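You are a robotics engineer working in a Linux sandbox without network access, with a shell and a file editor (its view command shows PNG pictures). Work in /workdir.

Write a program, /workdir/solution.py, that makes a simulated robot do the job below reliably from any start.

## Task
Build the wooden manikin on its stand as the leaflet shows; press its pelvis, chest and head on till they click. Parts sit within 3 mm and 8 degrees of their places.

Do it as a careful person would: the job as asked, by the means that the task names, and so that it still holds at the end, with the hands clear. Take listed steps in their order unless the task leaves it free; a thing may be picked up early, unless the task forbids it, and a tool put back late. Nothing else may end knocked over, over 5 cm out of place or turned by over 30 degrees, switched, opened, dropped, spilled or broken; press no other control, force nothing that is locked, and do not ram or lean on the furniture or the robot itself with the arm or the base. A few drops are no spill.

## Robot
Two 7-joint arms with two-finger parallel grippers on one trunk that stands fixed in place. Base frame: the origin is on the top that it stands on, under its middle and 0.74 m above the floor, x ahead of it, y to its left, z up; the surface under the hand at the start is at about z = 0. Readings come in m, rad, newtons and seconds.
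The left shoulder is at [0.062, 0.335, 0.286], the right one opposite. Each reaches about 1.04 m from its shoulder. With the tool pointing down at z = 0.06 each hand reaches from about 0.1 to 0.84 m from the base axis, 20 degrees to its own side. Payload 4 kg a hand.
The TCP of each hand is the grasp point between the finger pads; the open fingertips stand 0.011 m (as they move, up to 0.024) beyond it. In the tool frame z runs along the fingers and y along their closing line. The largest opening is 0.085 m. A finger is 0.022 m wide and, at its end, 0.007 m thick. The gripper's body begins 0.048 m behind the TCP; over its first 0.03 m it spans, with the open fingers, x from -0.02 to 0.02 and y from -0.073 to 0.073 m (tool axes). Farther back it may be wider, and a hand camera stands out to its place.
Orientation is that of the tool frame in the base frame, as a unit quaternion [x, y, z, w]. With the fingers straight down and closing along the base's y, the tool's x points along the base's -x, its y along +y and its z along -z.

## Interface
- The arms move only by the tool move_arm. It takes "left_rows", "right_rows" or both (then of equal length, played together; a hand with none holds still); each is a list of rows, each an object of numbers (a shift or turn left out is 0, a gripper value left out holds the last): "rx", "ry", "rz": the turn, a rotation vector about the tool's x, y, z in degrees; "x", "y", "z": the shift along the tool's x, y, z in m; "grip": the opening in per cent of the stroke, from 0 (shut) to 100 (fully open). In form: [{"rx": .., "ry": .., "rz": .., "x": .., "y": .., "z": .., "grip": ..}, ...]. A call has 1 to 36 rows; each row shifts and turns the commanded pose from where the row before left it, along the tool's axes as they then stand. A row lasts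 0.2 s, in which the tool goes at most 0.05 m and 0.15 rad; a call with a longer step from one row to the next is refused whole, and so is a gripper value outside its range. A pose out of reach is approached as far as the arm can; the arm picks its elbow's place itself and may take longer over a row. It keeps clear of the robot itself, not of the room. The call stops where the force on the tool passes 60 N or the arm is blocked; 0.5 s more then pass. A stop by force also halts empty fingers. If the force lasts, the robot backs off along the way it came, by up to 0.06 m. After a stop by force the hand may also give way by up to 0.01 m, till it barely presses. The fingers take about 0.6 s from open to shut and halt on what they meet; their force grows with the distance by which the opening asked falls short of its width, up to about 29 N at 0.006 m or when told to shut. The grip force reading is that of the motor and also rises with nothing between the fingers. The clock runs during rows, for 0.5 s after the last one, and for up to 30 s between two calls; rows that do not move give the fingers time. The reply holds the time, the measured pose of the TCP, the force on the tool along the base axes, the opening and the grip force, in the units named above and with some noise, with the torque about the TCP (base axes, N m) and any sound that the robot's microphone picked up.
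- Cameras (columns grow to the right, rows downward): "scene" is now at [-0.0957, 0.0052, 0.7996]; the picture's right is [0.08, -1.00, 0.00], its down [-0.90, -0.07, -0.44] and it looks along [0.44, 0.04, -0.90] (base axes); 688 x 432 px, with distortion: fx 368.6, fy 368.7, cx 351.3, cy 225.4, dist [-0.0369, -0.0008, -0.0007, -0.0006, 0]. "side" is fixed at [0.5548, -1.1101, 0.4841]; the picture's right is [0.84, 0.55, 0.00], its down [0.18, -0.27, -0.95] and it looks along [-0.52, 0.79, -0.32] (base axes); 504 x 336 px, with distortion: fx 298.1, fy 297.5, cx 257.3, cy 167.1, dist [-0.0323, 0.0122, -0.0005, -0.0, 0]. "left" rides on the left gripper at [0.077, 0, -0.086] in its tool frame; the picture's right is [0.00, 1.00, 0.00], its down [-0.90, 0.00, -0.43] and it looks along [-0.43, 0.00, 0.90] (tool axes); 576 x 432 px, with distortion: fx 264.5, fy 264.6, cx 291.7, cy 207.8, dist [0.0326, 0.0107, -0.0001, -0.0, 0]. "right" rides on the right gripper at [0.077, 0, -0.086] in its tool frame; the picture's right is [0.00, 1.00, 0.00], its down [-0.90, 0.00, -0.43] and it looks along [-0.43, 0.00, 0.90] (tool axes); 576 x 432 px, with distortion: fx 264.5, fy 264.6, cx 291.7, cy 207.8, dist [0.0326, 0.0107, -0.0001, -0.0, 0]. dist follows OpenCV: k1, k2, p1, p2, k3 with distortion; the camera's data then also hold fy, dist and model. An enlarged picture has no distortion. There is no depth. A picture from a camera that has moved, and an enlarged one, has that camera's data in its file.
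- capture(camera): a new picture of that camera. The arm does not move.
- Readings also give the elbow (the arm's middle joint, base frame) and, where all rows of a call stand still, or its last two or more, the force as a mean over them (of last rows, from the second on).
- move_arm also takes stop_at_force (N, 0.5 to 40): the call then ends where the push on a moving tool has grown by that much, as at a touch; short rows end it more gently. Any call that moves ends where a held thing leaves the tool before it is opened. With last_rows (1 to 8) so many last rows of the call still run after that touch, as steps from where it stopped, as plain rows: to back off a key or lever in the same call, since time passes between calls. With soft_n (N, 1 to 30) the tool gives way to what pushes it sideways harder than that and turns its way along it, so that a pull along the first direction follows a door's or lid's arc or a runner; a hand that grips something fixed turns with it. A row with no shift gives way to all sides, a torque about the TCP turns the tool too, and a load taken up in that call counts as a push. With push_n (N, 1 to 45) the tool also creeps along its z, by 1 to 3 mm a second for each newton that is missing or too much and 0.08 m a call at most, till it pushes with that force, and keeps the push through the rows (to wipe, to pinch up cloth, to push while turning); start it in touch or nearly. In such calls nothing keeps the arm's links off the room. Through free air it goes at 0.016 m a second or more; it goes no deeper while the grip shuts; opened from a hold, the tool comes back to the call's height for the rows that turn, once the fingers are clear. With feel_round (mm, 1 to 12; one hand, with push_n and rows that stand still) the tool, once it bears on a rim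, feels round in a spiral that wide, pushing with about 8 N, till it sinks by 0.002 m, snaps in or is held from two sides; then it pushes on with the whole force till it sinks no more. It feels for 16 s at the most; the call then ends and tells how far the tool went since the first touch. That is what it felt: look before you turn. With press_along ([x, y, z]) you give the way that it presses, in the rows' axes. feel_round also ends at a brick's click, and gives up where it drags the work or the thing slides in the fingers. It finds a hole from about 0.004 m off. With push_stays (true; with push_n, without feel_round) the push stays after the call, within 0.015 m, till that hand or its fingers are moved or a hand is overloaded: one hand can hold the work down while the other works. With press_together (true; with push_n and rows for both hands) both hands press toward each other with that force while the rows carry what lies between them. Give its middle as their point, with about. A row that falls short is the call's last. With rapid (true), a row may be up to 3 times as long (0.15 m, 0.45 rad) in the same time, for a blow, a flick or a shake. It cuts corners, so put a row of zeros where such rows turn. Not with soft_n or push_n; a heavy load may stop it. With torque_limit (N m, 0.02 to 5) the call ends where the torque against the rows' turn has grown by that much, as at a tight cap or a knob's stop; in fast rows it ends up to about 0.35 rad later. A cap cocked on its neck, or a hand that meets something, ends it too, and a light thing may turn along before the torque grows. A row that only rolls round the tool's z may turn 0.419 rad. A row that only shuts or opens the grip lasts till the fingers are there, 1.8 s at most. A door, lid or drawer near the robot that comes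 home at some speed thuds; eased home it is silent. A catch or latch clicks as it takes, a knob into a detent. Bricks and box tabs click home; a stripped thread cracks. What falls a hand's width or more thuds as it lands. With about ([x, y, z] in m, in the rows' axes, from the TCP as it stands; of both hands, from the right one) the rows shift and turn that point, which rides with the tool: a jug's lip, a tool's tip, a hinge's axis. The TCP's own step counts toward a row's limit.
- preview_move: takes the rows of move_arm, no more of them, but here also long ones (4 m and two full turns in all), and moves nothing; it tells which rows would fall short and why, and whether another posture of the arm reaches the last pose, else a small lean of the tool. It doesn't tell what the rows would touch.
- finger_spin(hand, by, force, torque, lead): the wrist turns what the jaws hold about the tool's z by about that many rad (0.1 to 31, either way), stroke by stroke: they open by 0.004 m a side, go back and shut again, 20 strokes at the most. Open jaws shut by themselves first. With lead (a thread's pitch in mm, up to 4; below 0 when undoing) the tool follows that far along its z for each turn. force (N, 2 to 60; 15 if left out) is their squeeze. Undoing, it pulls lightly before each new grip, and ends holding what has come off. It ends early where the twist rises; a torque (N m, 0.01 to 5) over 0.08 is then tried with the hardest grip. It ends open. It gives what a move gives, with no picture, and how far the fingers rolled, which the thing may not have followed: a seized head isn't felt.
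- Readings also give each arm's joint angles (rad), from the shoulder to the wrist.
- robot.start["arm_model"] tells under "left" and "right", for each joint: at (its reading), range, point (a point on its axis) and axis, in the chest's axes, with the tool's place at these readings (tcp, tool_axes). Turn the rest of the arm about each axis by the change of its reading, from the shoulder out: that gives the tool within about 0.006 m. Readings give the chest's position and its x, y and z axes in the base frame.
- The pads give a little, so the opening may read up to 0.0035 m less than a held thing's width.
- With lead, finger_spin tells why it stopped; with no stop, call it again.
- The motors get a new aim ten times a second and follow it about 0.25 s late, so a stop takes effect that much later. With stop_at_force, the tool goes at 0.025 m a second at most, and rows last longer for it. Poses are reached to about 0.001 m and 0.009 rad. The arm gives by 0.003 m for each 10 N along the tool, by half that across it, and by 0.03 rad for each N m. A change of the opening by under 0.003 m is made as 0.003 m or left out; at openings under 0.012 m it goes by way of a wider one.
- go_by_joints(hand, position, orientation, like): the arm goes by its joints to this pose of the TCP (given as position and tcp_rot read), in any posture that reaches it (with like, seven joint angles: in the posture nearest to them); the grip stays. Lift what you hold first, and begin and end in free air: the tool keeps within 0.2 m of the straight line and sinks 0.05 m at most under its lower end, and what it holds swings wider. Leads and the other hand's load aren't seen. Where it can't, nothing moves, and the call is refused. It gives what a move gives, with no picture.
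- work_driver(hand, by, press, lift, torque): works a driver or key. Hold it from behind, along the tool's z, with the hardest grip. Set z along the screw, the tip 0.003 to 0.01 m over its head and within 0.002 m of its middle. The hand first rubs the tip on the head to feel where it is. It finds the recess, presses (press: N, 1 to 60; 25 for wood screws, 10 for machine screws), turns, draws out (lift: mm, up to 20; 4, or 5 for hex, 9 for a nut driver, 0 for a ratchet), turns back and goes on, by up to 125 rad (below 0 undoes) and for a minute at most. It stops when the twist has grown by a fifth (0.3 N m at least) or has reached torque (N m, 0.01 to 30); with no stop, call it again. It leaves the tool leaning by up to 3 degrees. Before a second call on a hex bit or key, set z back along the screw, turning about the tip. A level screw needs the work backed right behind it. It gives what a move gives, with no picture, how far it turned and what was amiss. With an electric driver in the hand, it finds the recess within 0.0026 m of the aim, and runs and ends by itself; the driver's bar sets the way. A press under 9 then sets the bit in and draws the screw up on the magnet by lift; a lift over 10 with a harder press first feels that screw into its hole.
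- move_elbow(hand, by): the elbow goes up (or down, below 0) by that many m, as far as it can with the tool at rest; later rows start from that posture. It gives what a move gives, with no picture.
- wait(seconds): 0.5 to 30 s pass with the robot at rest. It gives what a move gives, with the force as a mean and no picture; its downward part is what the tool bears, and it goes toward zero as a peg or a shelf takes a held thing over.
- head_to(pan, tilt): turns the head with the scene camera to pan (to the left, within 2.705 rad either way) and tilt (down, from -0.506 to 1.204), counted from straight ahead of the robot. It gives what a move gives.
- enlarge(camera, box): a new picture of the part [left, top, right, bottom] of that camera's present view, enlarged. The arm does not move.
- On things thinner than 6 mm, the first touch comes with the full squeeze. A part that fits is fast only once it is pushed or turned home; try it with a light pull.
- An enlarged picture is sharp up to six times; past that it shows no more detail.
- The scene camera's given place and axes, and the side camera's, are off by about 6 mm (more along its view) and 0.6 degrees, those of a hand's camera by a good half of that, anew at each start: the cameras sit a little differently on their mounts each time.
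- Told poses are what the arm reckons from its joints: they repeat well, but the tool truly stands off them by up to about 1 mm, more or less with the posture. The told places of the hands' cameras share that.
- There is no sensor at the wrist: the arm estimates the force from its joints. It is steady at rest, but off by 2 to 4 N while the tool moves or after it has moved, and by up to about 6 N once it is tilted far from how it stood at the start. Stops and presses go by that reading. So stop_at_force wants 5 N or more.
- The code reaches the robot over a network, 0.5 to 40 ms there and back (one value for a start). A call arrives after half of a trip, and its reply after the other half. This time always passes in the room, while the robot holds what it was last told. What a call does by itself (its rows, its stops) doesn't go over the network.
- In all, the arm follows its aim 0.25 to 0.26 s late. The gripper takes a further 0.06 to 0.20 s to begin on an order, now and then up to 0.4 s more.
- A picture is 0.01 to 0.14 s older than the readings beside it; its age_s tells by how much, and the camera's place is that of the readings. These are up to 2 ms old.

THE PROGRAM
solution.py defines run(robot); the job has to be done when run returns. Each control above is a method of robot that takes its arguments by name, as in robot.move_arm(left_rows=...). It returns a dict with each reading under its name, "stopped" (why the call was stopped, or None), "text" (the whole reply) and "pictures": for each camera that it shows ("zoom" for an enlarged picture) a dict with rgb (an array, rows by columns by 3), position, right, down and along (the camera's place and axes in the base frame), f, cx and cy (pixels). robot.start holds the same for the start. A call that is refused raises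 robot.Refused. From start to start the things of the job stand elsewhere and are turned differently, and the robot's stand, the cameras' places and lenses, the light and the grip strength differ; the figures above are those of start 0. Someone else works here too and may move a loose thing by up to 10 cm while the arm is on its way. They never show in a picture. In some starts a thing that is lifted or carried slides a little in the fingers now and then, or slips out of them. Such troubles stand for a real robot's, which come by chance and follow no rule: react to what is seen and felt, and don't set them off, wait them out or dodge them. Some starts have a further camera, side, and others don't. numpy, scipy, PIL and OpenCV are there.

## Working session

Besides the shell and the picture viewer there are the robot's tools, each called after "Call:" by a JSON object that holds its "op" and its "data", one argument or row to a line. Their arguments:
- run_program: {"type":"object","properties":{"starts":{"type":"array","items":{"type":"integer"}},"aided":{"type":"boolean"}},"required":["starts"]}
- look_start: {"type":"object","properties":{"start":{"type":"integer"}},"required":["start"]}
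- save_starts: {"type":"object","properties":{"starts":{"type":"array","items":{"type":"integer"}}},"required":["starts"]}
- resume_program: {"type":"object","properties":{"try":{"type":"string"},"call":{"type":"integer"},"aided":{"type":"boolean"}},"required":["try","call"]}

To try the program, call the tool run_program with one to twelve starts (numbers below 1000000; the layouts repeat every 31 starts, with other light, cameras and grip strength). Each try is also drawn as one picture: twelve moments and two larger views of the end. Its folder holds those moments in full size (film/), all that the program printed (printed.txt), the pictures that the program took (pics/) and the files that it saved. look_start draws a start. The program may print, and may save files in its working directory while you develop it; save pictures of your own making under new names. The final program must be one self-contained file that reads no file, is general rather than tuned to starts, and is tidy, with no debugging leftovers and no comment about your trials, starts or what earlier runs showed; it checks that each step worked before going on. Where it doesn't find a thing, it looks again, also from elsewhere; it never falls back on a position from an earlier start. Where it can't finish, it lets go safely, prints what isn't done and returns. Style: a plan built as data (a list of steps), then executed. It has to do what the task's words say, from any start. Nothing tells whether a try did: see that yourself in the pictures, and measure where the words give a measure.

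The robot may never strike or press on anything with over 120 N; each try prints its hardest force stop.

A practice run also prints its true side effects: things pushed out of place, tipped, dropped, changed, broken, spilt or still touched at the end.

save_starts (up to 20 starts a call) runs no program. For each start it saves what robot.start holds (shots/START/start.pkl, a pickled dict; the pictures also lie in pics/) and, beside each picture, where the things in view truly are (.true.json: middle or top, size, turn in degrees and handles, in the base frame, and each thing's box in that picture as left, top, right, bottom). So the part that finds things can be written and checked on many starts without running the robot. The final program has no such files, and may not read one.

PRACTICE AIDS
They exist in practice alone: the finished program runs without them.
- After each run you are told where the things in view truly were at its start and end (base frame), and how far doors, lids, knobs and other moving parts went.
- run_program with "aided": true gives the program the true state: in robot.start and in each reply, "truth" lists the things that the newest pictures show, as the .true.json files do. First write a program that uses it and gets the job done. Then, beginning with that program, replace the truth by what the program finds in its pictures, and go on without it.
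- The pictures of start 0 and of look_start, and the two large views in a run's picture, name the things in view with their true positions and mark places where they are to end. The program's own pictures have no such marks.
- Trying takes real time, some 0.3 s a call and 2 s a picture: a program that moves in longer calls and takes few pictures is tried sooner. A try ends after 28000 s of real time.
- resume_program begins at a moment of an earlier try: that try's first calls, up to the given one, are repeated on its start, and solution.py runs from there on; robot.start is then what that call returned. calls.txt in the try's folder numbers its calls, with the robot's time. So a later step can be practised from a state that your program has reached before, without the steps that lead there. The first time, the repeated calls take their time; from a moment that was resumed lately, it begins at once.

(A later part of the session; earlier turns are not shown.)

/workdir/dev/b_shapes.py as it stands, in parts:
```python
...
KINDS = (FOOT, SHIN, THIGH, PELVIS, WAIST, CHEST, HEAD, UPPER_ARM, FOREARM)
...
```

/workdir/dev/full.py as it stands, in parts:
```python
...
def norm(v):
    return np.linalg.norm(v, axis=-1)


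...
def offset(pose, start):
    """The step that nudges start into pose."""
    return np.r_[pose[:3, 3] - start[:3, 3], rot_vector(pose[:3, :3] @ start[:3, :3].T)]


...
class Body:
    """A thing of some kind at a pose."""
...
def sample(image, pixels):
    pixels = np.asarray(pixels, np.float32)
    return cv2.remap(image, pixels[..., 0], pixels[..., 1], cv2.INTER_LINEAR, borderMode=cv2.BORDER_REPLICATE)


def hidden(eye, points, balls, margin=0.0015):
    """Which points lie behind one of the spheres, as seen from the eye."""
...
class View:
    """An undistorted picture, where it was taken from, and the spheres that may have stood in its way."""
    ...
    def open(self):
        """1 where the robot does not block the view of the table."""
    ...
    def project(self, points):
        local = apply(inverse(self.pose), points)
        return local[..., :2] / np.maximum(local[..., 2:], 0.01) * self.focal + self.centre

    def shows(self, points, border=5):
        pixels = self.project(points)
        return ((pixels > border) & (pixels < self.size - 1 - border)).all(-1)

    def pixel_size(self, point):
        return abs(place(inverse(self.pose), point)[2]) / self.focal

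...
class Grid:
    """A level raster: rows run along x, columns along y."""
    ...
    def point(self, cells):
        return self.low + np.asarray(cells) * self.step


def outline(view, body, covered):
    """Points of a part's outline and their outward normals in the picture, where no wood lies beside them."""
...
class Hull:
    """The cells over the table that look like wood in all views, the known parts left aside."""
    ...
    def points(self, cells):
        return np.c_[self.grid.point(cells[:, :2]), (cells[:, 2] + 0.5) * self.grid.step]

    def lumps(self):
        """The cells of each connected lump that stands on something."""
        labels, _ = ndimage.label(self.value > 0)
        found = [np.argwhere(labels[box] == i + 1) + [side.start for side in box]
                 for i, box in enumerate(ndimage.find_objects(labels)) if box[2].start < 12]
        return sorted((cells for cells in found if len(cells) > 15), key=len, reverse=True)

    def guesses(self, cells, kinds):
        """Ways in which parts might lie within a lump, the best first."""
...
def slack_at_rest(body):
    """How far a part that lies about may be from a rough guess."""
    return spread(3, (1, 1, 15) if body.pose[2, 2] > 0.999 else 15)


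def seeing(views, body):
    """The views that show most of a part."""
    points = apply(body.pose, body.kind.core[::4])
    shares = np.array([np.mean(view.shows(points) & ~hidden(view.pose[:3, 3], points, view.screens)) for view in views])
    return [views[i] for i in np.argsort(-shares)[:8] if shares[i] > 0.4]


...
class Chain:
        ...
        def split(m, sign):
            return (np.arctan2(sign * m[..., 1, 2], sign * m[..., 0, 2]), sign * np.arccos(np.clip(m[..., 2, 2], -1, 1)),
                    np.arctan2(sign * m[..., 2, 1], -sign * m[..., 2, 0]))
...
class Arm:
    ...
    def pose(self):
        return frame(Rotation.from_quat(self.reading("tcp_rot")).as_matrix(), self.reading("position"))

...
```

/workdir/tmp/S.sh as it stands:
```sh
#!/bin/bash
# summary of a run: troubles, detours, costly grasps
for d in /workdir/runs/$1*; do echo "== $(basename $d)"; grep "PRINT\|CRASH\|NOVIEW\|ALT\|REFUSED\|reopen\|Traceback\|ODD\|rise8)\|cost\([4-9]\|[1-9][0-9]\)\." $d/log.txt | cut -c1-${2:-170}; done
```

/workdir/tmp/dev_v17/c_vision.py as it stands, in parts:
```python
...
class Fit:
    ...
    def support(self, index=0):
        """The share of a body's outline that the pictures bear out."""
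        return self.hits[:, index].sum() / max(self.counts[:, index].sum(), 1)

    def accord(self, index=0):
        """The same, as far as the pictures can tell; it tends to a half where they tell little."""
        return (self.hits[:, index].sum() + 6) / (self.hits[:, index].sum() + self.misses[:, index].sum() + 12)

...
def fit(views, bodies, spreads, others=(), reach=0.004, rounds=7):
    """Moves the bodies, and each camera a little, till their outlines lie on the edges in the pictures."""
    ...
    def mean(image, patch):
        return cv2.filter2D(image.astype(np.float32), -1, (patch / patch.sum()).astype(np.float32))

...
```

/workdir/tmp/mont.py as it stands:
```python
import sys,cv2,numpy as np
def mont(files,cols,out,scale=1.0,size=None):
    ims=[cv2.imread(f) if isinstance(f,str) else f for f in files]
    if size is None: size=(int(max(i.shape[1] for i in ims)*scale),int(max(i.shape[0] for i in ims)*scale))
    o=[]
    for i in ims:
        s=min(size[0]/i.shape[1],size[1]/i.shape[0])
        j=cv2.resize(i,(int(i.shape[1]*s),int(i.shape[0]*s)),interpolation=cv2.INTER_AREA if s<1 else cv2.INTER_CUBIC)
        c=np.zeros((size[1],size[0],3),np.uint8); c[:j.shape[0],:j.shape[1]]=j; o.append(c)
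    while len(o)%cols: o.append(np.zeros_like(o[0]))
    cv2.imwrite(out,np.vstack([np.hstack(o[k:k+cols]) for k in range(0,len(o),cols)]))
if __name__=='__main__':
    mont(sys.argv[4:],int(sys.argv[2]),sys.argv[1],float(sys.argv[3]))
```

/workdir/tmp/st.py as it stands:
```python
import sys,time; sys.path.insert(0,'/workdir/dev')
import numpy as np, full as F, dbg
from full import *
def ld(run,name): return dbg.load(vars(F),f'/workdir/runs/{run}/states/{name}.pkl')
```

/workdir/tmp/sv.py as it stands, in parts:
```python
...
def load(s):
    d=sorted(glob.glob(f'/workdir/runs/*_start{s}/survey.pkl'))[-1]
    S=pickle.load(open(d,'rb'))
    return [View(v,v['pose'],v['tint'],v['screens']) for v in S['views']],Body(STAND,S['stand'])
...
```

Call:
{"op": "run_program", "data": {
  "starts": [16,17,18,19,20,21]
}}

```text
start 16: the program ran to its end; ended at 1443 s after 987 calls; force stops 0; side effects: none; picture: runs/026_start16/film.png
truly, at the start (base frame, m): manikin foot middle [0.202, 0.297, 0.03], turned -87.0 degrees; manikin shin middle [0.399, 0.335, 0.036], turned 36.0 degrees; manikin thigh middle [0.245, 0.146, 0.011], turned -154.0 degrees; manikin foot middle [0.382, -0.031, 0.016], turned -52.0 degrees; manikin shin middle [0.358, 0.209, 0.036], turned -171.0 degrees; manikin thigh middle [0.17, 0.007, 0.014], turned -157.0 degrees; manikin waist middle [0.291, 0.408, 0.009], turned -107.0 degrees; manikin upper arm middle [0.112, 0.119, 0.008], turned 106.0 degrees; manikin forearm middle [0.163, -0.133, 0.052], turned -79.0 degrees; manikin upper arm middle [0.376, -0.117, 0.008], turned 97.0 degrees; manikin forearm middle [0.176, -0.202, 0.052], turned -79.0 degrees; manikin pelvis middle [0.171, 0.41, 0.014], turned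 145.0 degrees; manikin chest middle [0.242, -0.193, 0.031], turned -73.0 degrees; manikin head middle [0.068, 0.207, 0.014], turned 140.0 degrees; manikin leaflet middle [0.542, 0.007, 0.133], turned -93.0 degrees; peg board middle [0.233, 0.28, 0.021], turned -90.0 degrees
truly, at the end (base frame, m): manikin foot middle [0.191, 0.073, 0.026], turned -90.0 degrees; manikin shin middle [0.2, 0.073, 0.067], turned -131.0 degrees; manikin thigh middle [0.2, 0.107, 0.128], turned 89.0 degrees; manikin foot middle [0.191, 0.107, 0.026], turned -90.0 degrees; manikin shin middle [0.2, 0.107, 0.067], turned 66.0 degrees; manikin thigh middle [0.2, 0.073, 0.128], turned -164.0 degrees; manikin waist middle [0.2, 0.09, 0.198], turned 123.0 degrees; manikin upper arm middle [0.2, 0.025, 0.245], turned -90.0 degrees; manikin forearm middle [0.2, -0.006, 0.281], turned -92.0 degrees; manikin upper arm middle [0.2, 0.155, 0.245], turned 90.0 degrees; manikin forearm middle [0.2, 0.186, 0.281], turned -90.0 degrees; manikin pelvis middle [0.2, 0.09, 0.188], turned -90.0 degrees; manikin chest middle [0.2, 0.09, 0.243], turned -90.0 degrees; manikin head middle [0.2, 0.09, 0.289], turned -38.0 degrees; acrylic pane middle [0.28, -0.58, 0.053], turned -90.0 degrees; frame side middle [0.247, -0.76, 0.051], turned 0.0 degrees

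start 17: the program ran to its end; ended at 2126 s after 1296 calls; force stops 0; side effects: none; picture: runs/026_start17/film.png
truly, at the start (base frame, m): manikin foot middle [0.278, 0.872, 0.016], turned -170.0 degrees; manikin shin middle [0.437, 0.46, 0.036], turned 150.0 degrees; manikin thigh middle [0.131, 0.69, 0.011], turned 82.0 degrees; manikin foot middle [0.417, 0.62, 0.016], turned 123.0 degrees; manikin shin middle [0.343, 0.503, 0.036], turned 101.0 degrees; manikin thigh middle [0.331, 0.572, 0.036], turned 90.0 degrees; manikin waist middle [0.219, 0.695, 0.023], turned 17.0 degrees; manikin upper arm middle [0.115, 0.543, 0.008], turned 21.0 degrees; manikin forearm middle [0.258, 0.358, 0.052], turned -90.0 degrees; manikin upper arm middle [0.152, 0.312, 0.015], turned 47.0 degrees; manikin forearm middle [0.258, 0.288, 0.052], turned -90.0 degrees; manikin pelvis middle [0.363, 0.842, 0.013], turned 20.0 degrees; manikin chest middle [0.267, 0.192, 0.017], turned -174.0 degrees; manikin head middle [0.185, 0.809, 0.028], turned 0.0 degrees; window mount middle [0.37, -0.13, 0.053], turned -90.0 degrees; top rail middle [0.288, 0.025, 0.007], turned 0.0 degrees
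truly, at the end (base frame, m): manikin foot middle [0.241, 0.523, 0.026], turned -90.0 degrees; manikin shin middle [0.251, 0.523, 0.067], turned 177.0 degrees; manikin thigh middle [0.25, 0.556, 0.128], turned 126.0 degrees; manikin foot middle [0.241, 0.557, 0.026], turned -90.0 degrees; manikin shin middle [0.25, 0.557, 0.067], turned -132.0 degrees; manikin thigh middle [0.251, 0.522, 0.128], turned -119.0 degrees; manikin waist middle [0.25, 0.54, 0.198], turned 113.0 degrees; manikin upper arm middle [0.251, 0.475, 0.245], turned -90.0 degrees; manikin forearm middle [0.249, 0.636, 0.281], turned -88.0 degrees; manikin upper arm middle [0.25, 0.605, 0.245], turned 90.0 degrees; manikin forearm middle [0.251, 0.444, 0.281], turned -89.0 degrees; manikin pelvis middle [0.25, 0.54, 0.188], turned 91.0 degrees; manikin chest middle [0.25, 0.54, 0.243], turned -90.0 degrees; manikin head middle [0.25, 0.54, 0.289], turned -50.0 degrees; peg board middle [0.264, 0.72, 0.021], turned -90.0 degrees; manikin stand middle [0.25, 0.54, 0.086], turned -90.0 degrees

start 18: the program ran to its end; ended at 1247 s after 848 calls; force stops 0; side effects: none; picture: runs/026_start18/film.png
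truly, at the start (base frame, m): manikin foot middle [0.235, 0.233, 0.03], turned -154.0 degrees; manikin shin middle [0.419, 0.338, 0.036], turned 58.0 degrees; manikin thigh middle [0.115, 0.076, 0.036], turned -75.0 degrees; manikin foot middle [0.279, -0.023, 0.03], turned 145.0 degrees; manikin shin middle [0.161, 0.077, 0.036], turned -104.0 degrees; manikin thigh middle [0.235, -0.204, 0.036], turned 129.0 degrees; manikin waist middle [0.288, 0.474, 0.009], turned -55.0 degrees; manikin upper arm middle [0.389, 0.404, 0.008], turned 93.0 degrees; manikin forearm middle [0.238, -0.071, 0.052], turned -87.0 degrees; manikin upper arm middle [0.43, 0.041, 0.008], turned -161.0 degrees; manikin forearm middle [0.241, -0.141, 0.052], turned -87.0 degrees; manikin pelvis middle [0.418, 0.126, 0.013], turned 24.0 degrees; manikin chest middle [0.127, -0.133, 0.018], turned 172.0 degrees; manikin head middle [0.236, 0.282, 0.028], turned -108.0 degrees; peg board middle [0.24, -0.068, 0.021], turned -87.0 degrees; manikin stand middle [0.25, 0.14, 0.086], turned -90.0 degrees
truly, at the end (base frame, m): manikin foot middle [0.24, 0.157, 0.026], turned -90.0 degrees; manikin shin middle [0.25, 0.123, 0.067], turned -134.0 degrees; manikin thigh middle [0.25, 0.157, 0.128], turned -67.0 degrees; manikin foot middle [0.241, 0.123, 0.026], turned -90.0 degrees; manikin shin middle [0.25, 0.157, 0.067], turned 14.0 degrees; manikin thigh middle [0.251, 0.123, 0.128], turned 88.0 degrees; manikin waist middle [0.25, 0.14, 0.198], turned 144.0 degrees; manikin upper arm middle [0.25, 0.205, 0.245], turned 90.0 degrees; manikin forearm middle [0.25, 0.045, 0.281], turned -90.0 degrees; manikin upper arm middle [0.25, 0.075, 0.245], turned -90.0 degrees; manikin forearm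 middle [0.25, 0.236, 0.281], turned -89.0 degrees; manikin pelvis middle [0.25, 0.14, 0.188], turned -90.0 degrees; manikin chest middle [0.25, 0.14, 0.243], turned -90.0 degrees; manikin head middle [0.25, 0.14, 0.289], turned 124.0 degrees; frame side middle [0.297, -0.71, 0.051], turned 0.0 degrees; frame side middle [0.297, -0.775, 0.051], turned 0.0 degrees

start 19: the program ran to its end; ended at 1482 s after 572 calls; force stops 0; side effects: none; picture: runs/026_start19/film.png
truly, at the start (base frame, m): manikin foot middle [0.261, 0.744, 0.024], turned 171.0 degrees; manikin shin middle [0.162, 0.521, 0.036], turned -12.0 degrees; manikin thigh middle [0.391, 0.533, 0.036], turned -80.0 degrees; manikin foot middle [0.433, 0.175, 0.016], turned 88.0 degrees; manikin shin middle [0.219, 0.113, 0.036], turned -46.0 degrees; manikin thigh middle [0.142, 0.207, 0.012], turned 77.0 degrees; manikin waist middle [0.344, 0.763, 0.009], turned -119.0 degrees; manikin upper arm middle [0.359, 0.439, 0.008], turned -143.0 degrees; manikin forearm middle [0.272, 0.213, 0.052], turned -98.0 degrees; manikin upper arm middle [0.277, 0.3, 0.022], turned 62.0 degrees; manikin forearm middle [0.262, 0.144, 0.052], turned -98.0 degrees; manikin pelvis middle [0.317, 0.577, 0.027], turned -28.0 degrees; manikin chest middle [0.158, 0.114, 0.021], turned -90.0 degrees; manikin head middle [0.084, 0.615, 0.014], turned 145.0 degrees; top rail middle [0.288, -0.075, 0.007], turned 0.0 degrees; window mount middle [0.37, -0.23, 0.053], turned -90.0 degrees
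truly, at the end (base frame, m): manikin foot middle [0.261, 0.744, 0.024], turned 171.0 degrees; manikin shin middle [0.162, 0.521, 0.036], turned -12.0 degrees; manikin thigh middle [0.391, 0.533, 0.036], turned -80.0 degrees; manikin foot middle [0.24, 0.423, 0.026], turned -89.0 degrees; manikin shin middle [0.219, 0.113, 0.036], turned -46.0 degrees; manikin thigh middle [0.142, 0.207, 0.012], turned 77.0 degrees; manikin waist middle [0.344, 0.763, 0.009], turned -119.0 degrees; manikin upper arm middle [0.359, 0.439, 0.008], turned -143.0 degrees; manikin forearm middle [0.272, 0.213, 0.052], turned -98.0 degrees; manikin upper arm middle [0.277, 0.3, 0.022], turned 62.0 degrees; manikin forearm middle [0.262, 0.144, 0.052], turned -98.0 degrees; manikin pelvis middle [0.317, 0.577, 0.027], turned -28.0 degrees; manikin chest middle [0.158, 0.114, 0.021], turned -90.0 degrees; manikin head middle [0.084, 0.615, 0.014], turned 145.0 degrees; peg board middle [0.283, 0.63, 0.021], turned -90.0 degrees; frame side middle [0.297, -0.475, 0.051], turned 0.0 degrees

start 20: the program ran to its end; ended at 1377 s after 916 calls; force stops 0; side effects: none; picture: runs/026_start20/film.png
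truly, at the start (base frame, m): manikin foot middle [0.216, 0.322, 0.03], turned -108.0 degrees; manikin shin middle [0.39, 0.368, 0.036], turned 70.0 degrees; manikin thigh middle [0.393, 0.133, 0.036], turned -174.0 degrees; manikin foot middle [0.377, -0.188, 0.016], turned -71.0 degrees; manikin shin middle [0.438, 0.138, 0.036], turned 147.0 degrees; manikin thigh middle [0.185, -0.019, 0.05], turned -151.0 degrees; manikin waist middle [0.396, 0.299, 0.009], turned 42.0 degrees; manikin upper arm middle [0.131, 0.244, 0.008], turned -30.0 degrees; manikin forearm middle [0.253, -0.044, 0.052], turned -90.0 degrees; manikin upper arm middle [0.124, -0.103, 0.008], turned 78.0 degrees; manikin forearm middle [0.252, -0.114, 0.052], turned -90.0 degrees; manikin chest middle [0.368, -0.066, 0.019], turned -54.0 degrees; manikin head middle [0.325, 0.477, 0.014], turned 163.0 degrees; manikin leaflet middle [0.611, 0.132, 0.133], turned -86.0 degrees; peg board middle [0.283, 0.33, 0.021], turned -90.0 degrees; manikin stand middle [0.25, 0.14, 0.086], turned -90.0 degrees
truly, at the end (base frame, m): manikin foot middle [0.241, 0.155, 0.026], turned -89.0 degrees; manikin shin middle [0.25, 0.155, 0.067], turned -113.0 degrees; manikin thigh middle [0.25, 0.121, 0.128], turned 164.0 degrees; manikin foot middle [0.24, 0.122, 0.026], turned -91.0 degrees; manikin shin middle [0.25, 0.121, 0.067], turned -16.0 degrees; manikin thigh middle [0.251, 0.156, 0.128], turned 115.0 degrees; manikin waist middle [0.25, 0.139, 0.198], turned 108.0 degrees; manikin upper arm middle [0.25, 0.203, 0.245], turned 90.0 degrees; manikin forearm middle [0.25, 0.234, 0.281], turned -88.0 degrees; manikin upper arm middle [0.25, 0.073, 0.245], turned -90.0 degrees; manikin forearm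 middle [0.25, 0.043, 0.281], turned -90.0 degrees; manikin pelvis middle [0.25, 0.138, 0.188], turned -90.0 degrees; manikin chest middle [0.25, 0.138, 0.243], turned -90.0 degrees; manikin head middle [0.25, 0.138, 0.289], turned 12.0 degrees; frame side middle [0.297, -0.71, 0.051], turned 0.0 degrees; frame side middle [0.297, -0.775, 0.051], turned 0.0 degrees

start 21: the program ran to its end; ended at 1507 s after 998 calls; force stops 0; side effects: none; picture: runs/026_start21/film.png
truly, at the start (base frame, m): manikin foot middle [0.127, 0.117, 0.016], turned -102.0 degrees; manikin shin middle [0.304, 0.476, 0.036], turned -104.0 degrees; manikin thigh middle [0.373, 0.19, 0.036], turned 107.0 degrees; manikin foot middle [0.308, -0.207, 0.016], turned -138.0 degrees; manikin shin middle [0.418, 0.135, 0.036], turned -60.0 degrees; manikin thigh middle [0.157, 0.257, 0.036], turned 138.0 degrees; manikin waist middle [0.208, 0.47, 0.009], turned 82.0 degrees; manikin upper arm middle [0.423, 0.279, 0.008], turned 176.0 degrees; manikin forearm middle [0.278, -0.049, 0.052], turned -86.0 degrees; manikin upper arm middle [0.427, -0.098, 0.008], turned 106.0 degrees; manikin forearm middle [0.284, -0.119, 0.052], turned -86.0 degrees; manikin pelvis middle [0.174, 0.326, 0.017], turned 20.0 degrees; manikin chest middle [0.114, -0.069, 0.017], turned 175.0 degrees; manikin head middle [0.267, 0.388, 0.028], turned -102.0 degrees; manikin leaflet middle [0.583, 0.061, 0.133], turned -88.0 degrees; peg board middle [0.28, -0.046, 0.021], turned -86.0 degrees
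truly, at the end (base frame, m): manikin foot middle [0.241, 0.157, 0.026], turned -89.0 degrees; manikin shin middle [0.25, 0.157, 0.067], turned 121.0 degrees; manikin thigh middle [0.25, 0.122, 0.128], turned 25.0 degrees; manikin foot middle [0.241, 0.123, 0.026], turned -91.0 degrees; manikin shin middle [0.251, 0.122, 0.067], turned -18.0 degrees; manikin thigh middle [0.25, 0.157, 0.128], turned -124.0 degrees; manikin waist middle [0.25, 0.14, 0.198], turned -17.0 degrees; manikin upper arm middle [0.25, 0.205, 0.245], turned 90.0 degrees; manikin forearm middle [0.25, 0.235, 0.281], turned -89.0 degrees; manikin upper arm middle [0.25, 0.075, 0.245], turned -90.0 degrees; manikin forearm middle [0.25, 0.044, 0.281], turned -90.0 degrees; manikin pelvis middle [0.25, 0.14, 0.188], turned -90.0 degrees; manikin chest middle [0.25, 0.14, 0.243], turned -90.0 degrees; manikin head middle [0.25, 0.14, 0.289], turned 65.0 degrees; frame side middle [0.297, -0.71, 0.051], turned 0.0 degrees; frame side middle [0.297, -0.775, 0.051], turned 0.0 degrees
```

```bash
cd /workdir; tmp/S.sh 026
```

```text
== 026_start16
  364 c505     fit59 fit_load ALT3/4 waist d[ 0.4 -0.2  0.6] r[-1.4 27.   1.5] 65-0/71 a0.92 
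  380 c512     fit61 fit_load ALT3/4 waist d[-0.4 -0.   0.7] r[-1.1 26.6  1.8] 65-0/72,57-0/57 a0.96 
  623 c898        > REFUSED go_by_joints go_by_joints was refused: it found no way there; nothing moved {'hand': '', 'position': array([ 0.22, -0.17,  0.57]), 'orientatio
  624 c900        > REFUSED go_by_joints go_by_joints was refused: it found no way there; nothing moved {'hand': '', 'position': array([ 0.22, -0.17,  0.57]), 'orientatio
  681 c987  PRINT The manikin is built.
== 026_start17
  132 c100   pick G(left foot@[276.57 871.02  16.06] w5.8 gap10.8 cost4.9 z[ 0.32  0.38 -0.87] rise14)
  217 c240     fit21 fit_load ALT1/2 shin d[-1.  -0.1  2.7] r[ 0.1  2.4 -0.1] 63-1/84 a0.91 
  345 c449     fit57 fit_load ALT1/2 pelvis d[-6.  -2.3  8.4] r[-4.5  0.9  4.2] 222-24/251 a0.88 
  360 c458     fit59 fit_load ALT2/3 pelvis d[-6.3 -2.5  9.2] r[-5.2 -0.7  3.8] 219-28/253,35-6/128 a0.87 
  363 c459  PRINT Trouble at 'put on the pelvis': the left arm was stopped on its way: stopped (left hand): the held thing left the tool; the commanded pose is now the me
  508 c636   pick G(right chest@[267.85 189.87  15.91] w49.0 gap54.0 cost5.0 z[ 0.05  0.12 -0.99] rise8)
  556 c699      NOVIEW right
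  669 c889   pick G(right upper arm@[152.95 309.64  17.28] w16.1 gap21.1 cost6.1 z[-0.33  0.42 -0.85] rise8)
  677 c905  PRINT Trouble at 'put on the right upper arm': the right hand was stopped: stopped in row 3 (right hand): the held thing left the tool; the commanded pose is 
  750 c979   pick G(right upper arm@[143.37 305.78   9.03] w15.8 gap20.8 cost7.1 z[-0.08  0.67 -0.74] rise8)
  799 c1068 PRINT Trouble at 'put on the left forearm': no forearm is to be seen.
  838 c1117 PRINT Trouble at 'put on the left forearm': no forearm is to be seen.
  967 c1296 PRINT The manikin is built.
== 026_start18
  150 c128   pick G(left foot@[234.69 233.35  29.46] w7.0 gap12.0 cost4.4 z[-0.66  0.02 -0.75] rise14)
  293 c369        > REFUSED go_by_joints go_by_joints was refused: it found no way there; nothing moved {'hand': '', 'position': array([0.25, 0.34, 0.19]), 'orientation':
  293 c371        > REFUSED go_by_joints go_by_joints was refused: it found no way there; nothing moved {'hand': '', 'position': array([0.25, 0.34, 0.19]), 'orientation':
  384 c521       > REFUSED go_by_joints go_by_joints was refused: it found no way there; nothing moved {'hand': '', 'position': array([ 0.09, -0.2 ,  0.22]), 'orientation
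  566 c848  PRINT The manikin is built.
== 026_start19
  158 c99    pick G(left foot@[433.73 174.18  14.39] w7.2 gap12.2 cost4.7 z[-0.02 -0.17 -0.99] rise8)
  186 c139  PRINT Trouble at 'put on the left foot': the fingers did not close on the foot.
  310 c258  PRINT Trouble at 'put on the right foot': no foot is to be seen.
  405 c313  PRINT Trouble at 'put on the right foot': no foot is to be seen.
  497 c365  PRINT Trouble at 'put on the right foot': no foot is to be seen.
  576 c417  PRINT Trouble at 'put on the right foot': no foot is to be seen.
  661 c469  PRINT Trouble at 'put on the right foot': no foot is to be seen.
  736 c520  PRINT Trouble at 'put on the right foot': no foot is to be seen.
  808 c571  PRINT Trouble at 'put on the right foot': no foot is to be seen.
  812 c572  PRINT Not done: put on the right foot; put on the left shin; put on the right shin; put on the left thigh; put on the right thigh; put on the pelvis; press th
== 026_start20
  145 c135   pick G(left foot@[216.21 321.78  30.31] w5.7 gap10.7 cost6.0 z[-0.58 -0.02 -0.81] rise14)
  371 c498      fit67 fit_load ALT3/4 waist d[-1.2 -0.2  0.9] r[ 0.7 22.1  1.2] 48-13/62,24-0/38,59-1/60,41-0/43 a0.90 
  391 c532   pick G(left chest@[368.13 -66.23  18.58] w50.3 gap59.3 cost4.0 z[ 0.18  0.45 -0.87] rise19)
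  513 c731   pick G(right upper arm@[130.94 244.14   7.51] w15.8 gap20.8 cost5.5 z[-0.    0.26 -0.96] rise8)
  621 c916  PRINT The manikin is built.
== 026_start21
  152 c141   pick G(right foot@[126.94 117.04  15.62] w5.9 gap10.9 cost5.8 z[ 0.51 -0.18 -0.84] rise14)
  229 c276       > REFUSED go_by_joints go_by_joints was refused: it found no way there; nothing moved {'hand': '', 'position': array([0.3 , 0.32, 0.19]), 'orientation': 
  238 c287        > REFUSED go_by_joints go_by_joints was refused: it found no way there; nothing moved {'hand': '', 'position': array([0.37, 0.12, 0.15]), 'orientation':
  238 c288        > REFUSED go_by_joints go_by_joints was refused: it found no way there; nothing moved {'hand': '', 'position': array([0.38, 0.21, 0.17]), 'orientation':
  238 c290        > REFUSED go_by_joints go_by_joints was refused: it found no way there; nothing moved {'hand': '', 'position': array([0.38, 0.21, 0.17]), 'orientation':
  239 c292        > REFUSED go_by_joints go_by_joints was refused: it found no way there; nothing moved {'hand': '', 'position': array([0.38, 0.21, 0.17]), 'orientation':
  240 c295        > REFUSED go_by_joints go_by_joints was refused: it found no way there; nothing moved {'hand': '', 'position': array([0.37, 0.12, 0.15]), 'orientation':
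  241 c297        > REFUSED go_by_joints go_by_joints was refused: it found no way there; nothing moved {'hand': '', 'position': array([0.37, 0.14, 0.17]), 'orientation':
  241 c298        > REFUSED go_by_joints go_by_joints was refused: it found no way there; nothing moved {'hand': '', 'position': array([0.37, 0.17, 0.19]), 'orientation':
  242 c301        > REFUSED go_by_joints go_by_joints was refused: it found no way there; nothing moved {'hand': '', 'position': array([0.37, 0.12, 0.15]), 'orientation':
  242 c302        > REFUSED go_by_joints go_by_joints was refused: it found no way there; nothing moved {'hand': '', 'position': array([0.38, 0.14, 0.17]), 'orientation':
  243 c305        > REFUSED go_by_joints go_by_joints was refused: it found no way there; nothing moved {'hand': '', 'position': array([0.37, 0.12, 0.15]), 'orientation':
  243 c306        > REFUSED go_by_joints go_by_joints was refused: it found no way there; nothing moved {'hand': '', 'position': array([0.39, 0.15, 0.18]), 'orientation':
  412 c447   pick G(left pelvis@[173.87 326.08  15.14] w68.4 gap73.4 cost11.6 z[-0.49  0.15 -0.86] rise8)
  495 c559      NOVIEW right
  525 c593   pick G(left chest@[114.23 -69.69  15.23] w50.8 gap55.8 cost4.5 z[ 0.07  0.15 -0.99] rise8)
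  755 c998  PRINT The manikin is built.
```

```bash
cd /workdir; grep "found" runs/026_start19/log.txt runs/026_start17/log.txt; cd tmp; cat sv.py | head -40; cat > v1.py <<'E'
from st import *
import pickle
from mont import mont
def views_of(run,n):
    d=pickle.load(open(f'/workdir/runs/{run}/sv{n}.pkl','rb'))
    V=[View(dict(rgb=v['rgb'],f=v['f'],cx=v['cx'],cy=v['cy']),v['pose'],v['tint'],v['screens']) for v in d['views']]
    return d,V
def crops(V,p,r=0.05,bodies=(),out='/tmp/m.jpg',n=8):
    ims=[]
    for v in V:
        if v.shows(np.array([p]))[0]:
            c=v.project(np.array([p]))[0]; h=r/v.pixel_size(np.array(p)); im=v.rgb[...,::-1].copy(); im=(255*(im/255.)**0.7).astype(np.uint8)
            M=np.array([[150/h,0,150-c[0]*150/h],[0,150/h,150-c[1]*150/h]]); im=cv2.warpAffine(im,M,(300,300),flags=cv2.INTER_CUBIC)
            for b in bodies:
                q,_=outline(v,b,np.zeros(v.rgb.shape[:2],np.uint8))
                for u in v.project(q) if len(q) else []: cv2.circle(im,tuple((M@np.r_[u,1]).astype(int).tolist()),1,(0,255,0),-1)
            ims.append(im)
    mont(ims[:n],4,out,size=(300,300))
if __name__=='__main__':
    d,V=views_of(sys.argv[1],sys.argv[2]); crops(V,np.array([float(x) for x in sys.argv[3].split(',')]))
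E
python v1.py 026_start19 3 0.261,0.744,0.024
```

```text
runs/026_start19/log.txt:  153 c99   found 13 of 14 views 32 ['foot']
runs/026_start19/log.txt:  273 c193   found 13 of 14 views 32 ['foot']
runs/026_start19/log.txt:  404 c313   found 12 of 13 views 32 ['foot']
runs/026_start19/log.txt:  497 c365   found 12 of 13 views 32 ['foot']
runs/026_start19/log.txt:  576 c417   found 12 of 13 views 32 ['foot']
runs/026_start19/log.txt:  661 c469   found 12 of 13 views 32 ['foot']
runs/026_start19/log.txt:  736 c520   found 12 of 13 views 32 ['foot']
runs/026_start19/log.txt:  808 c571   found 12 of 13 views 32 ['foot']
runs/026_start17/log.txt:  131 c100  found 11 of 14 views 30 ['upper arm', 'forearm']
runs/026_start17/log.txt:  416 c503   found 8 of 8 views 16 []
runs/026_start17/log.txt:  745 c979   found 1 of 3 views 32 ['forearm']
runs/026_start17/log.txt:  838 c1117  found 0 of 2 views 30 ['forearm']
runs/026_start17/log.txt:  887 c1169  found 2 of 2 views 32 []
import sys,pickle,glob,json,time
sys.path[:0]=['/workdir/dev','/workdir/tmp']
from mont import mont
from c_vision import *
np.set_printoptions(precision=3,suppress=True,linewidth=170)
def load(s):
    d=sorted(glob.glob(f'/workdir/runs/*_start{s}/survey.pkl'))[-1]
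    S=pickle.load(open(d,'rb'))
    return [View(v,v['pose'],v['tint'],v['screens']) for v in S['views']],Body(STAND,S['stand'])
def truth(s):
    out={}
    for f in glob.glob(f'/workdir/shots/{s}/pics/*.true.json'):
        t=json.load(open(f))
        for x in t['things']: out[(x['name'],tuple(x['centre']))]=x
    return list(out.values())
```

View /tmp/m.jpg

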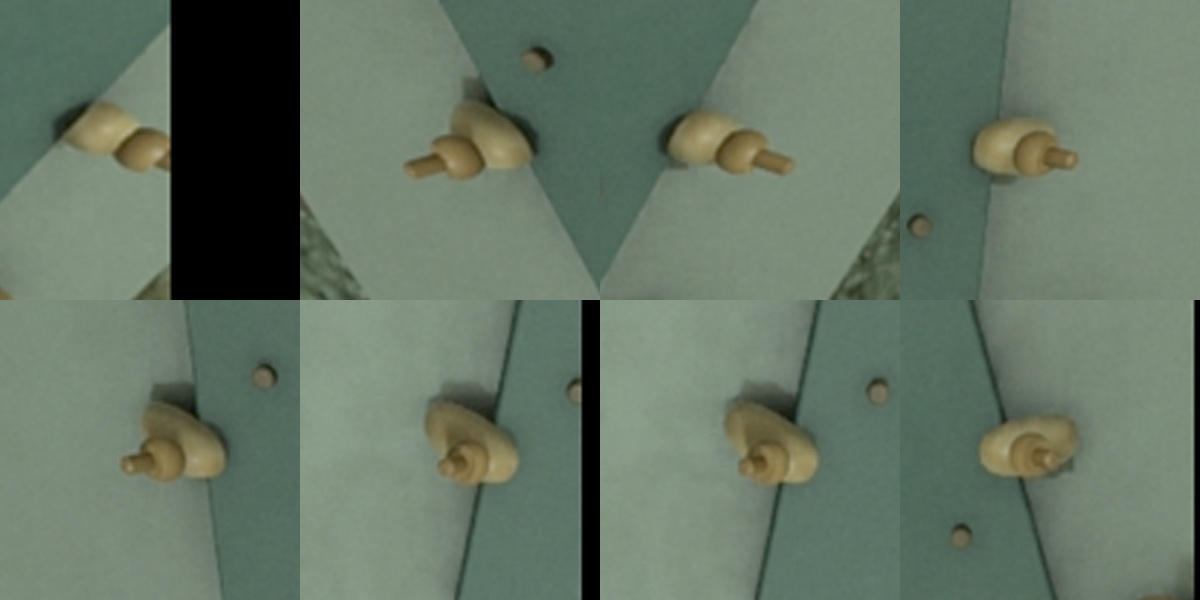

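```bash
cd /workdir/tmp; python v1.py 026_start17 4 0.258,0.358,0.052; cat > v2.py <<'E'
from v1 import *
np.set_printoptions(precision=2,suppress=True)
d,V=views_of(sys.argv[1],sys.argv[2]); y=d['stand'][1,3]
built=[Body(KINDS[k],p) for k,p in d['built']]; wanted=[KINDS[k] for k in d['wanted']]
grid=Grid((0.04-0.12,y-0.47-0.12),(0.52+0.06,y+0.42),0.002)
h=Hull(V,grid,built+[Body(KINDS[k],p) for k,p in d['loose']])
for c in h.lumps():
    P=h.points(c); print(len(c),P.min(0)*1e3,P.max(0)*1e3)
for xy in sys.argv[3:]:
    p=np.array([float(x) for x in xy.split(',')]); i,j=np.round((p[:2]-grid.point(np.array([0,0])))/grid.step).astype(int)
    print(h.value[i-3:i+4,j-3:j+4].max((0,1)))
    for v in V:
        q=np.array([[*p[:2],z] for z in (0.025,0.05,0.075)])
        if v.shows(q).any(): print('  ',v.pose[:3,3],v.shows(q),hidden(v.pose[:3,3],q,v.screens),sample(v.wood,v.project(q)[None]),sample(v.open,v.project(q)[None]))
E
python v2.py 026_start17 4 0.258,0.358 0.258,0.288
```

```text
38349 [200.     2.03   1.  ] [382.    62.03  79.  ]
10222 [316.   -49.97   9.  ] [422.    -9.97 103.  ]
1039 [492.   310.03   9.  ] [530.   350.03  63.  ]
515 [256.   282.03  11.  ] [264.   294.03  87.  ]
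510 [256.   352.03  13.  ] [264.   362.03  87.  ]
16 [532.   314.03   1.  ] [538.   320.03   7.  ]
[-30 -30 -29 -19 -10   0  10  10  10  10  10  10  10  10  10  10  10  10  10  10  10  10  10  10  10  10  10  10  10  10  10  10  10  10   9  10  10  10  10   8   9   7   5   4   0  -4 -14 -23 -30
 -30 -30 -30]
   [0.12 0.2  0.49] [ True  True  True] [False False False] [[1. 1. 1.]] [[1. 1. 1.]]
   [0.4  0.2  0.49] [ True  True  True] [False False False] [[1. 1. 1.]] [[1. 1. 1.]]
   [0.4  0.42 0.49] [ True  True  True] [False False False] [[1. 1. 1.]] [[1. 1. 1.]]
   [0.12 0.42 0.49] [ True  True  True] [False False False] [[0.95 1.   1.  ]] [[1. 1. 1.]]
   [0.12 0.66 0.49] [ True  True  True] [False False False] [[1.   0.93 0.36]] [[1. 1. 1.]]
   [0.4  0.66 0.49] [ True  True  True] [False False False] [[1.   0.77 0.49]] [[1. 1. 1.]]
   [0.12 0.88 0.49] [ True  True  True] [False False False] [[1.   0.95 0.51]] [[1. 1. 1.]]
   [0.11 0.18 0.58] [ True  True  True] [False False False] [[1. 1. 1.]] [[1. 1. 1.]]
   [0.32 0.23 0.59] [ True  True  True] [False False False] [[1.   0.98 0.84]] [[1. 1. 1.]]
   [0.28 0.43 0.59] [ True  True  True] [False False False] [[0.89 1.   1.  ]] [[1. 1. 1.]]
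   [0.18 0.44 0.59] [ True  True  True] [False False False] [[0.92 1.   1.  ]] [[1. 1. 1.]]
   [0.12 0.64 0.59] [ True  True  True] [False False False] [[0.96 0.88 0.41]] [[1. 1. 1.]]
   [0.3  0.73 0.59] [ True  True  True] [False False False] [[1.   0.88 0.39]] [[1. 1. 1.]]
   [0.05 0.83 0.55] [ True  True  True] [False False False] [[1.   0.99 0.82]] [[1. 1. 1.]]
[-30 -30 -22 -18 -10   1  10  10  10  10  10  10  10  10  10  10  10  10  10  10  10  10  10  10  10  10  10  10  10  10  10  10  10  10  10  10  10  10  10  10  10   9   7   5   0  -3  -8 -19 -30
 -30 -30 -30]
   [0.12 0.2  0.49] [ True  True  True] [False False False] [[1. 1. 1.]] [[1. 1. 1.]]
   [0.4  0.2  0.49] [ True  True  True] [False False False] [[1. 1. 1.]] [[1. 1. 1.]]
   [0.4  0.2  0.49] [ True False False] [False False False] [[1. 1. 1.]] [[1. 1. 1.]]
   [0.4  0.42 0.49] [ True  True  True] [False False False] [[1. 1. 1.]] [[1. 1. 1.]]
   [0.12 0.42 0.49] [ True  True  True] [False False False] [[0.95 1.   1.  ]] [[1. 1. 1.]]
   [0.12 0.66 0.49] [ True  True  True] [False False False] [[1.   1.   0.13]] [[1. 1. 1.]]
   [0.4  0.66 0.49] [ True  True  True] [False False False] [[1.   0.87 0.  ]] [[1. 1. 1.]]
   [0.12 0.88 0.49] [ True  True  True] [False False False] [[0.91 1.   0.1 ]] [[1. 1. 1.]]
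   [0.11 0.18 0.58] [ True  True  True] [False False False] [[1. 1. 1.]] [[1. 1. 1.]]
   [0.32 0.23 0.59] [ True  True  True] [False False False] [[0.97 0.74 0.95]] [[1. 1. 1.]]
   [0.32 0.23 0.59] [ True  True  True] [False False False] [[0.99 1.   0.98]] [[1. 1. 1.]]
   [0.28 0.43 0.59] [ True  True  True] [False False False] [[1. 1. 1.]] [[1. 1. 1.]]
   [0.18 0.44 0.59] [ True  True  True] [False False False] [[1. 1. 1.]] [[1. 1. 1.]]
   [0.12 0.64 0.59] [ True  True  True] [False False False] [[1.   1.   0.32]] [[1. 1. 1.]]
   [0.3  0.73 0.59] [ True  True  True] [False False False] [[1.   0.99 0.23]] [[1. 1. 1.]]
   [0.05 0.83 0.55] [ True False False] [False False False] [[0.92 1.   0.  ]] [[1. 1. 1.]]
```

View /tmp/m.jpg

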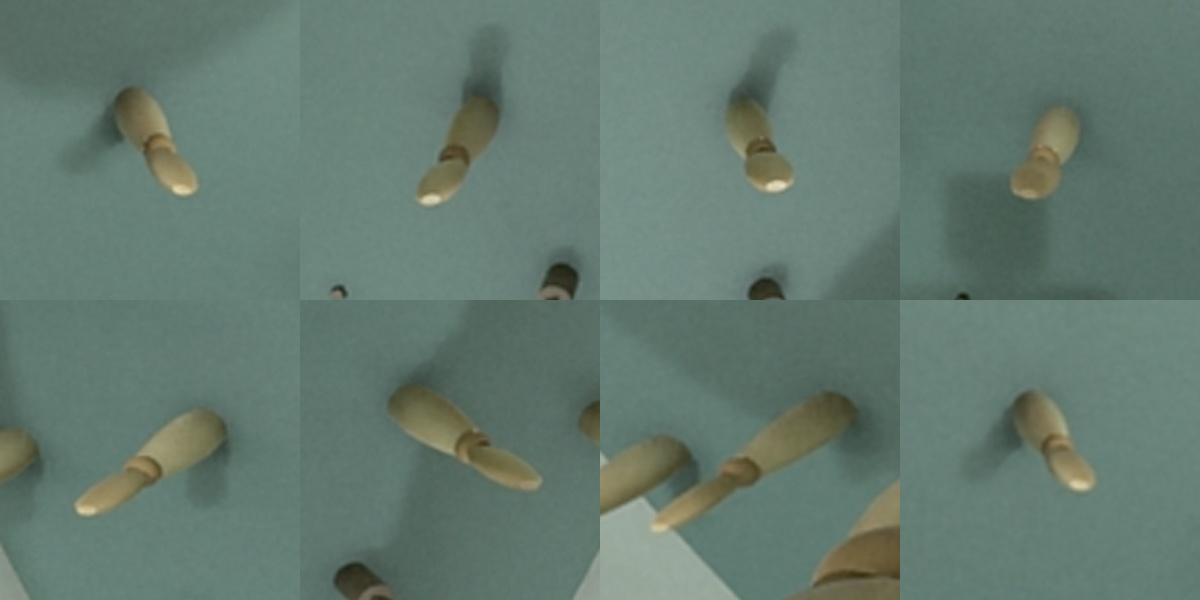

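```bash
cd /workdir/tmp; cat > v3.py <<'E'
from v1 import *
np.set_printoptions(precision=2,suppress=True,linewidth=200)
d,V=views_of(sys.argv[1],sys.argv[2]); y=d['stand'][1,3]
built=[Body(KINDS[k],p) for k,p in d['built']]; wanted=[KINDS[k] for k in d['wanted']]
grid=Grid((0.04-0.12,y-0.47-0.12),(0.52+0.06,y+0.42),0.002)
known=built+[Body(KINDS[k],p) for k,p in d['loose']]
h=Hull(V,grid,known); p=np.array([float(x) for x in sys.argv[3].split(',')]); kind=getattr(F,sys.argv[4]); print(kind.volume*1e9)
for c in h.lumps():
    P=h.points(c)
    if norm(P.mean(0)[:2]-p)<0.03:
        G=h.guesses(c,[kind]); print(len(c),len(G))
        for s,g in G[:4]:
            r=fit(seeing(V,g),[g],[slack_at_rest(g)],known,0.004,6); print(s,g.middle*1e3,g.pose[2,:3],r.support(),r.accord(),r.hits[:,0],r.counts[:,0],r.bodies[0].middle*1e3)
            print([np.round(offset(a.pose,b.pose)[3:]/DEG,2) for a,b in zip(r.views,seeing(V,g))])
        if G: r=fit(seeing(V,G[0][1]),[G[0][1]],[slack_at_rest(G[0][1])],known,0.004,6); crops(seeing(V,G[0][1]),r.bodies[0].middle,bodies=r.bodies)
E
python v3.py 026_start17 4 0.258,0.358 FOREARM; sed -n '/^class View/,/^def outline/p' ../dev/c_vision.py
```

```text
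7976.730233067878
510 0
class View:
    """An undistorted picture, where it was taken from, and the spheres that may have stood in its way."""

    def __init__(self, picture, pose, tint, screens):
        self.rgb, self.focal, self.centre = picture["rgb"], picture["f"], np.array([picture["cx"], picture["cy"]])
        self.pose, self.tint, self.screens = pose, tint, screens
        self.size = np.array(self.rgb.shape[1::-1])

    @property
    def channels(self):
        return cv2.split(cv2.GaussianBlur(self.rgb.astype(np.float32), (0, 0), 0.8))

    @cached_property
    def light(self):
        return np.log(sum(self.channels) / 3 + 8)

    @property
    def hues(self):
        """Red against blue and red against green, counted from the table's colour."""
        red, green, blue = (np.log(channel + 8) for channel in self.channels)
        return red - blue - np.float32(self.tint[0]), red - green - np.float32(self.tint[1])

    @cached_property
    def wood(self):
        glare = np.clip((self.channels[0] - 225) / 25, 0, 1)
        return np.clip((self.hues[0] * (1 + glare) - 0.12) / 0.32, 0, 1)

    @cached_property
    def warmth(self):
        red, _, blue = self.channels
        return red - blue * np.float32(np.exp(self.tint[0] + 0.05))

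    @cached_property
    def open(self):
        """1 where the robot does not block the view of the table."""
        pixels = np.stack(np.meshgrid(*(np.linspace(0, n - 1, n // 6) for n in self.size)), -1)
        rays = np.c_[(pixels.reshape(-1, 2) - self.centre) / self.focal, np.ones(pixels.size // 2)] @ self.pose[:3, :3].T
        eye = self.pose[:3, 3]
        blocked = hidden(eye, eye + rays * (eye[2] / np.maximum(-rays[:, 2:], 0.05)), self.screens, 0.003)
        blocked = cv2.resize(blocked.reshape(pixels.shape[:2]).astype(np.float32), tuple(self.size))
        return (blocked < 0.05).astype(np.float32)

    def within(self, pose):
        """The same view in the axes of a pose."""
        view, back = copy(self), inverse(pose)
        view.pose, view.screens = back @ self.pose, np.c_[apply(back, self.screens[:, :3]), self.screens[:, 3]]
        return view

    def project(self, points):
        local = apply(inverse(self.pose), points)
        return local[..., :2] / np.maximum(local[..., 2:], 0.01) * self.focal + self.centre

    def shows(self, points, border=5):
        pixels = self.project(points)
        return ((pixels > border) & (pixels < self.size - 1 - border)).all(-1)

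    def pixel_size(self, point):
        return abs(place(inverse(self.pose), point)[2]) / self.focal

    def flatten(self, image, grid, height):
        """The image as it lies on a level plane; 0 outside the picture."""
        camera = np.array([[self.focal, 0, self.centre[0]], [0, self.focal, self.centre[1]], [0, 0, 1]])
        plane = np.array([[0, grid.step, grid.low[0]], [grid.step, 0, grid.low[1]], [0, 0, height], [0, 0, 1]])
        return cv2.warpPerspective(image, camera @ inverse(self.pose)[:3] @ plane, grid.shape[::-1],
                                   flags=cv2.INTER_LINEAR | cv2.WARP_INVERSE_MAP)

    def silhouette(self, bodies):
        mask = np.zeros(self.rgb.shape[:2], np.uint8)
        for body in bodies:
            if self.shows(body.middle[None], -body.kind.radius / self.pixel_size(body.middle))[0]:
                for piece in body.kind.pieces:
                    hull = cv2.convexHull(self.project(apply(body.pose, piece)).astype(np.float32))
                    cv2.fillConvexPoly(mask, np.round(hull * 16).astype(np.int32), 1, shift=4)
        return mask


class Grid:
    """A level raster: rows run along x, columns along y."""

    def __init__(self, low, high, step):
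        self.low, self.step = np.array(low[:2]), step
        self.shape = tuple(int(n) + 1 for n in (np.array(high[:2]) - self.low) / step)

    def point(self, cells):
        return self.low + np.asarray(cells) * self.step


def outline(view, body, covered):
```

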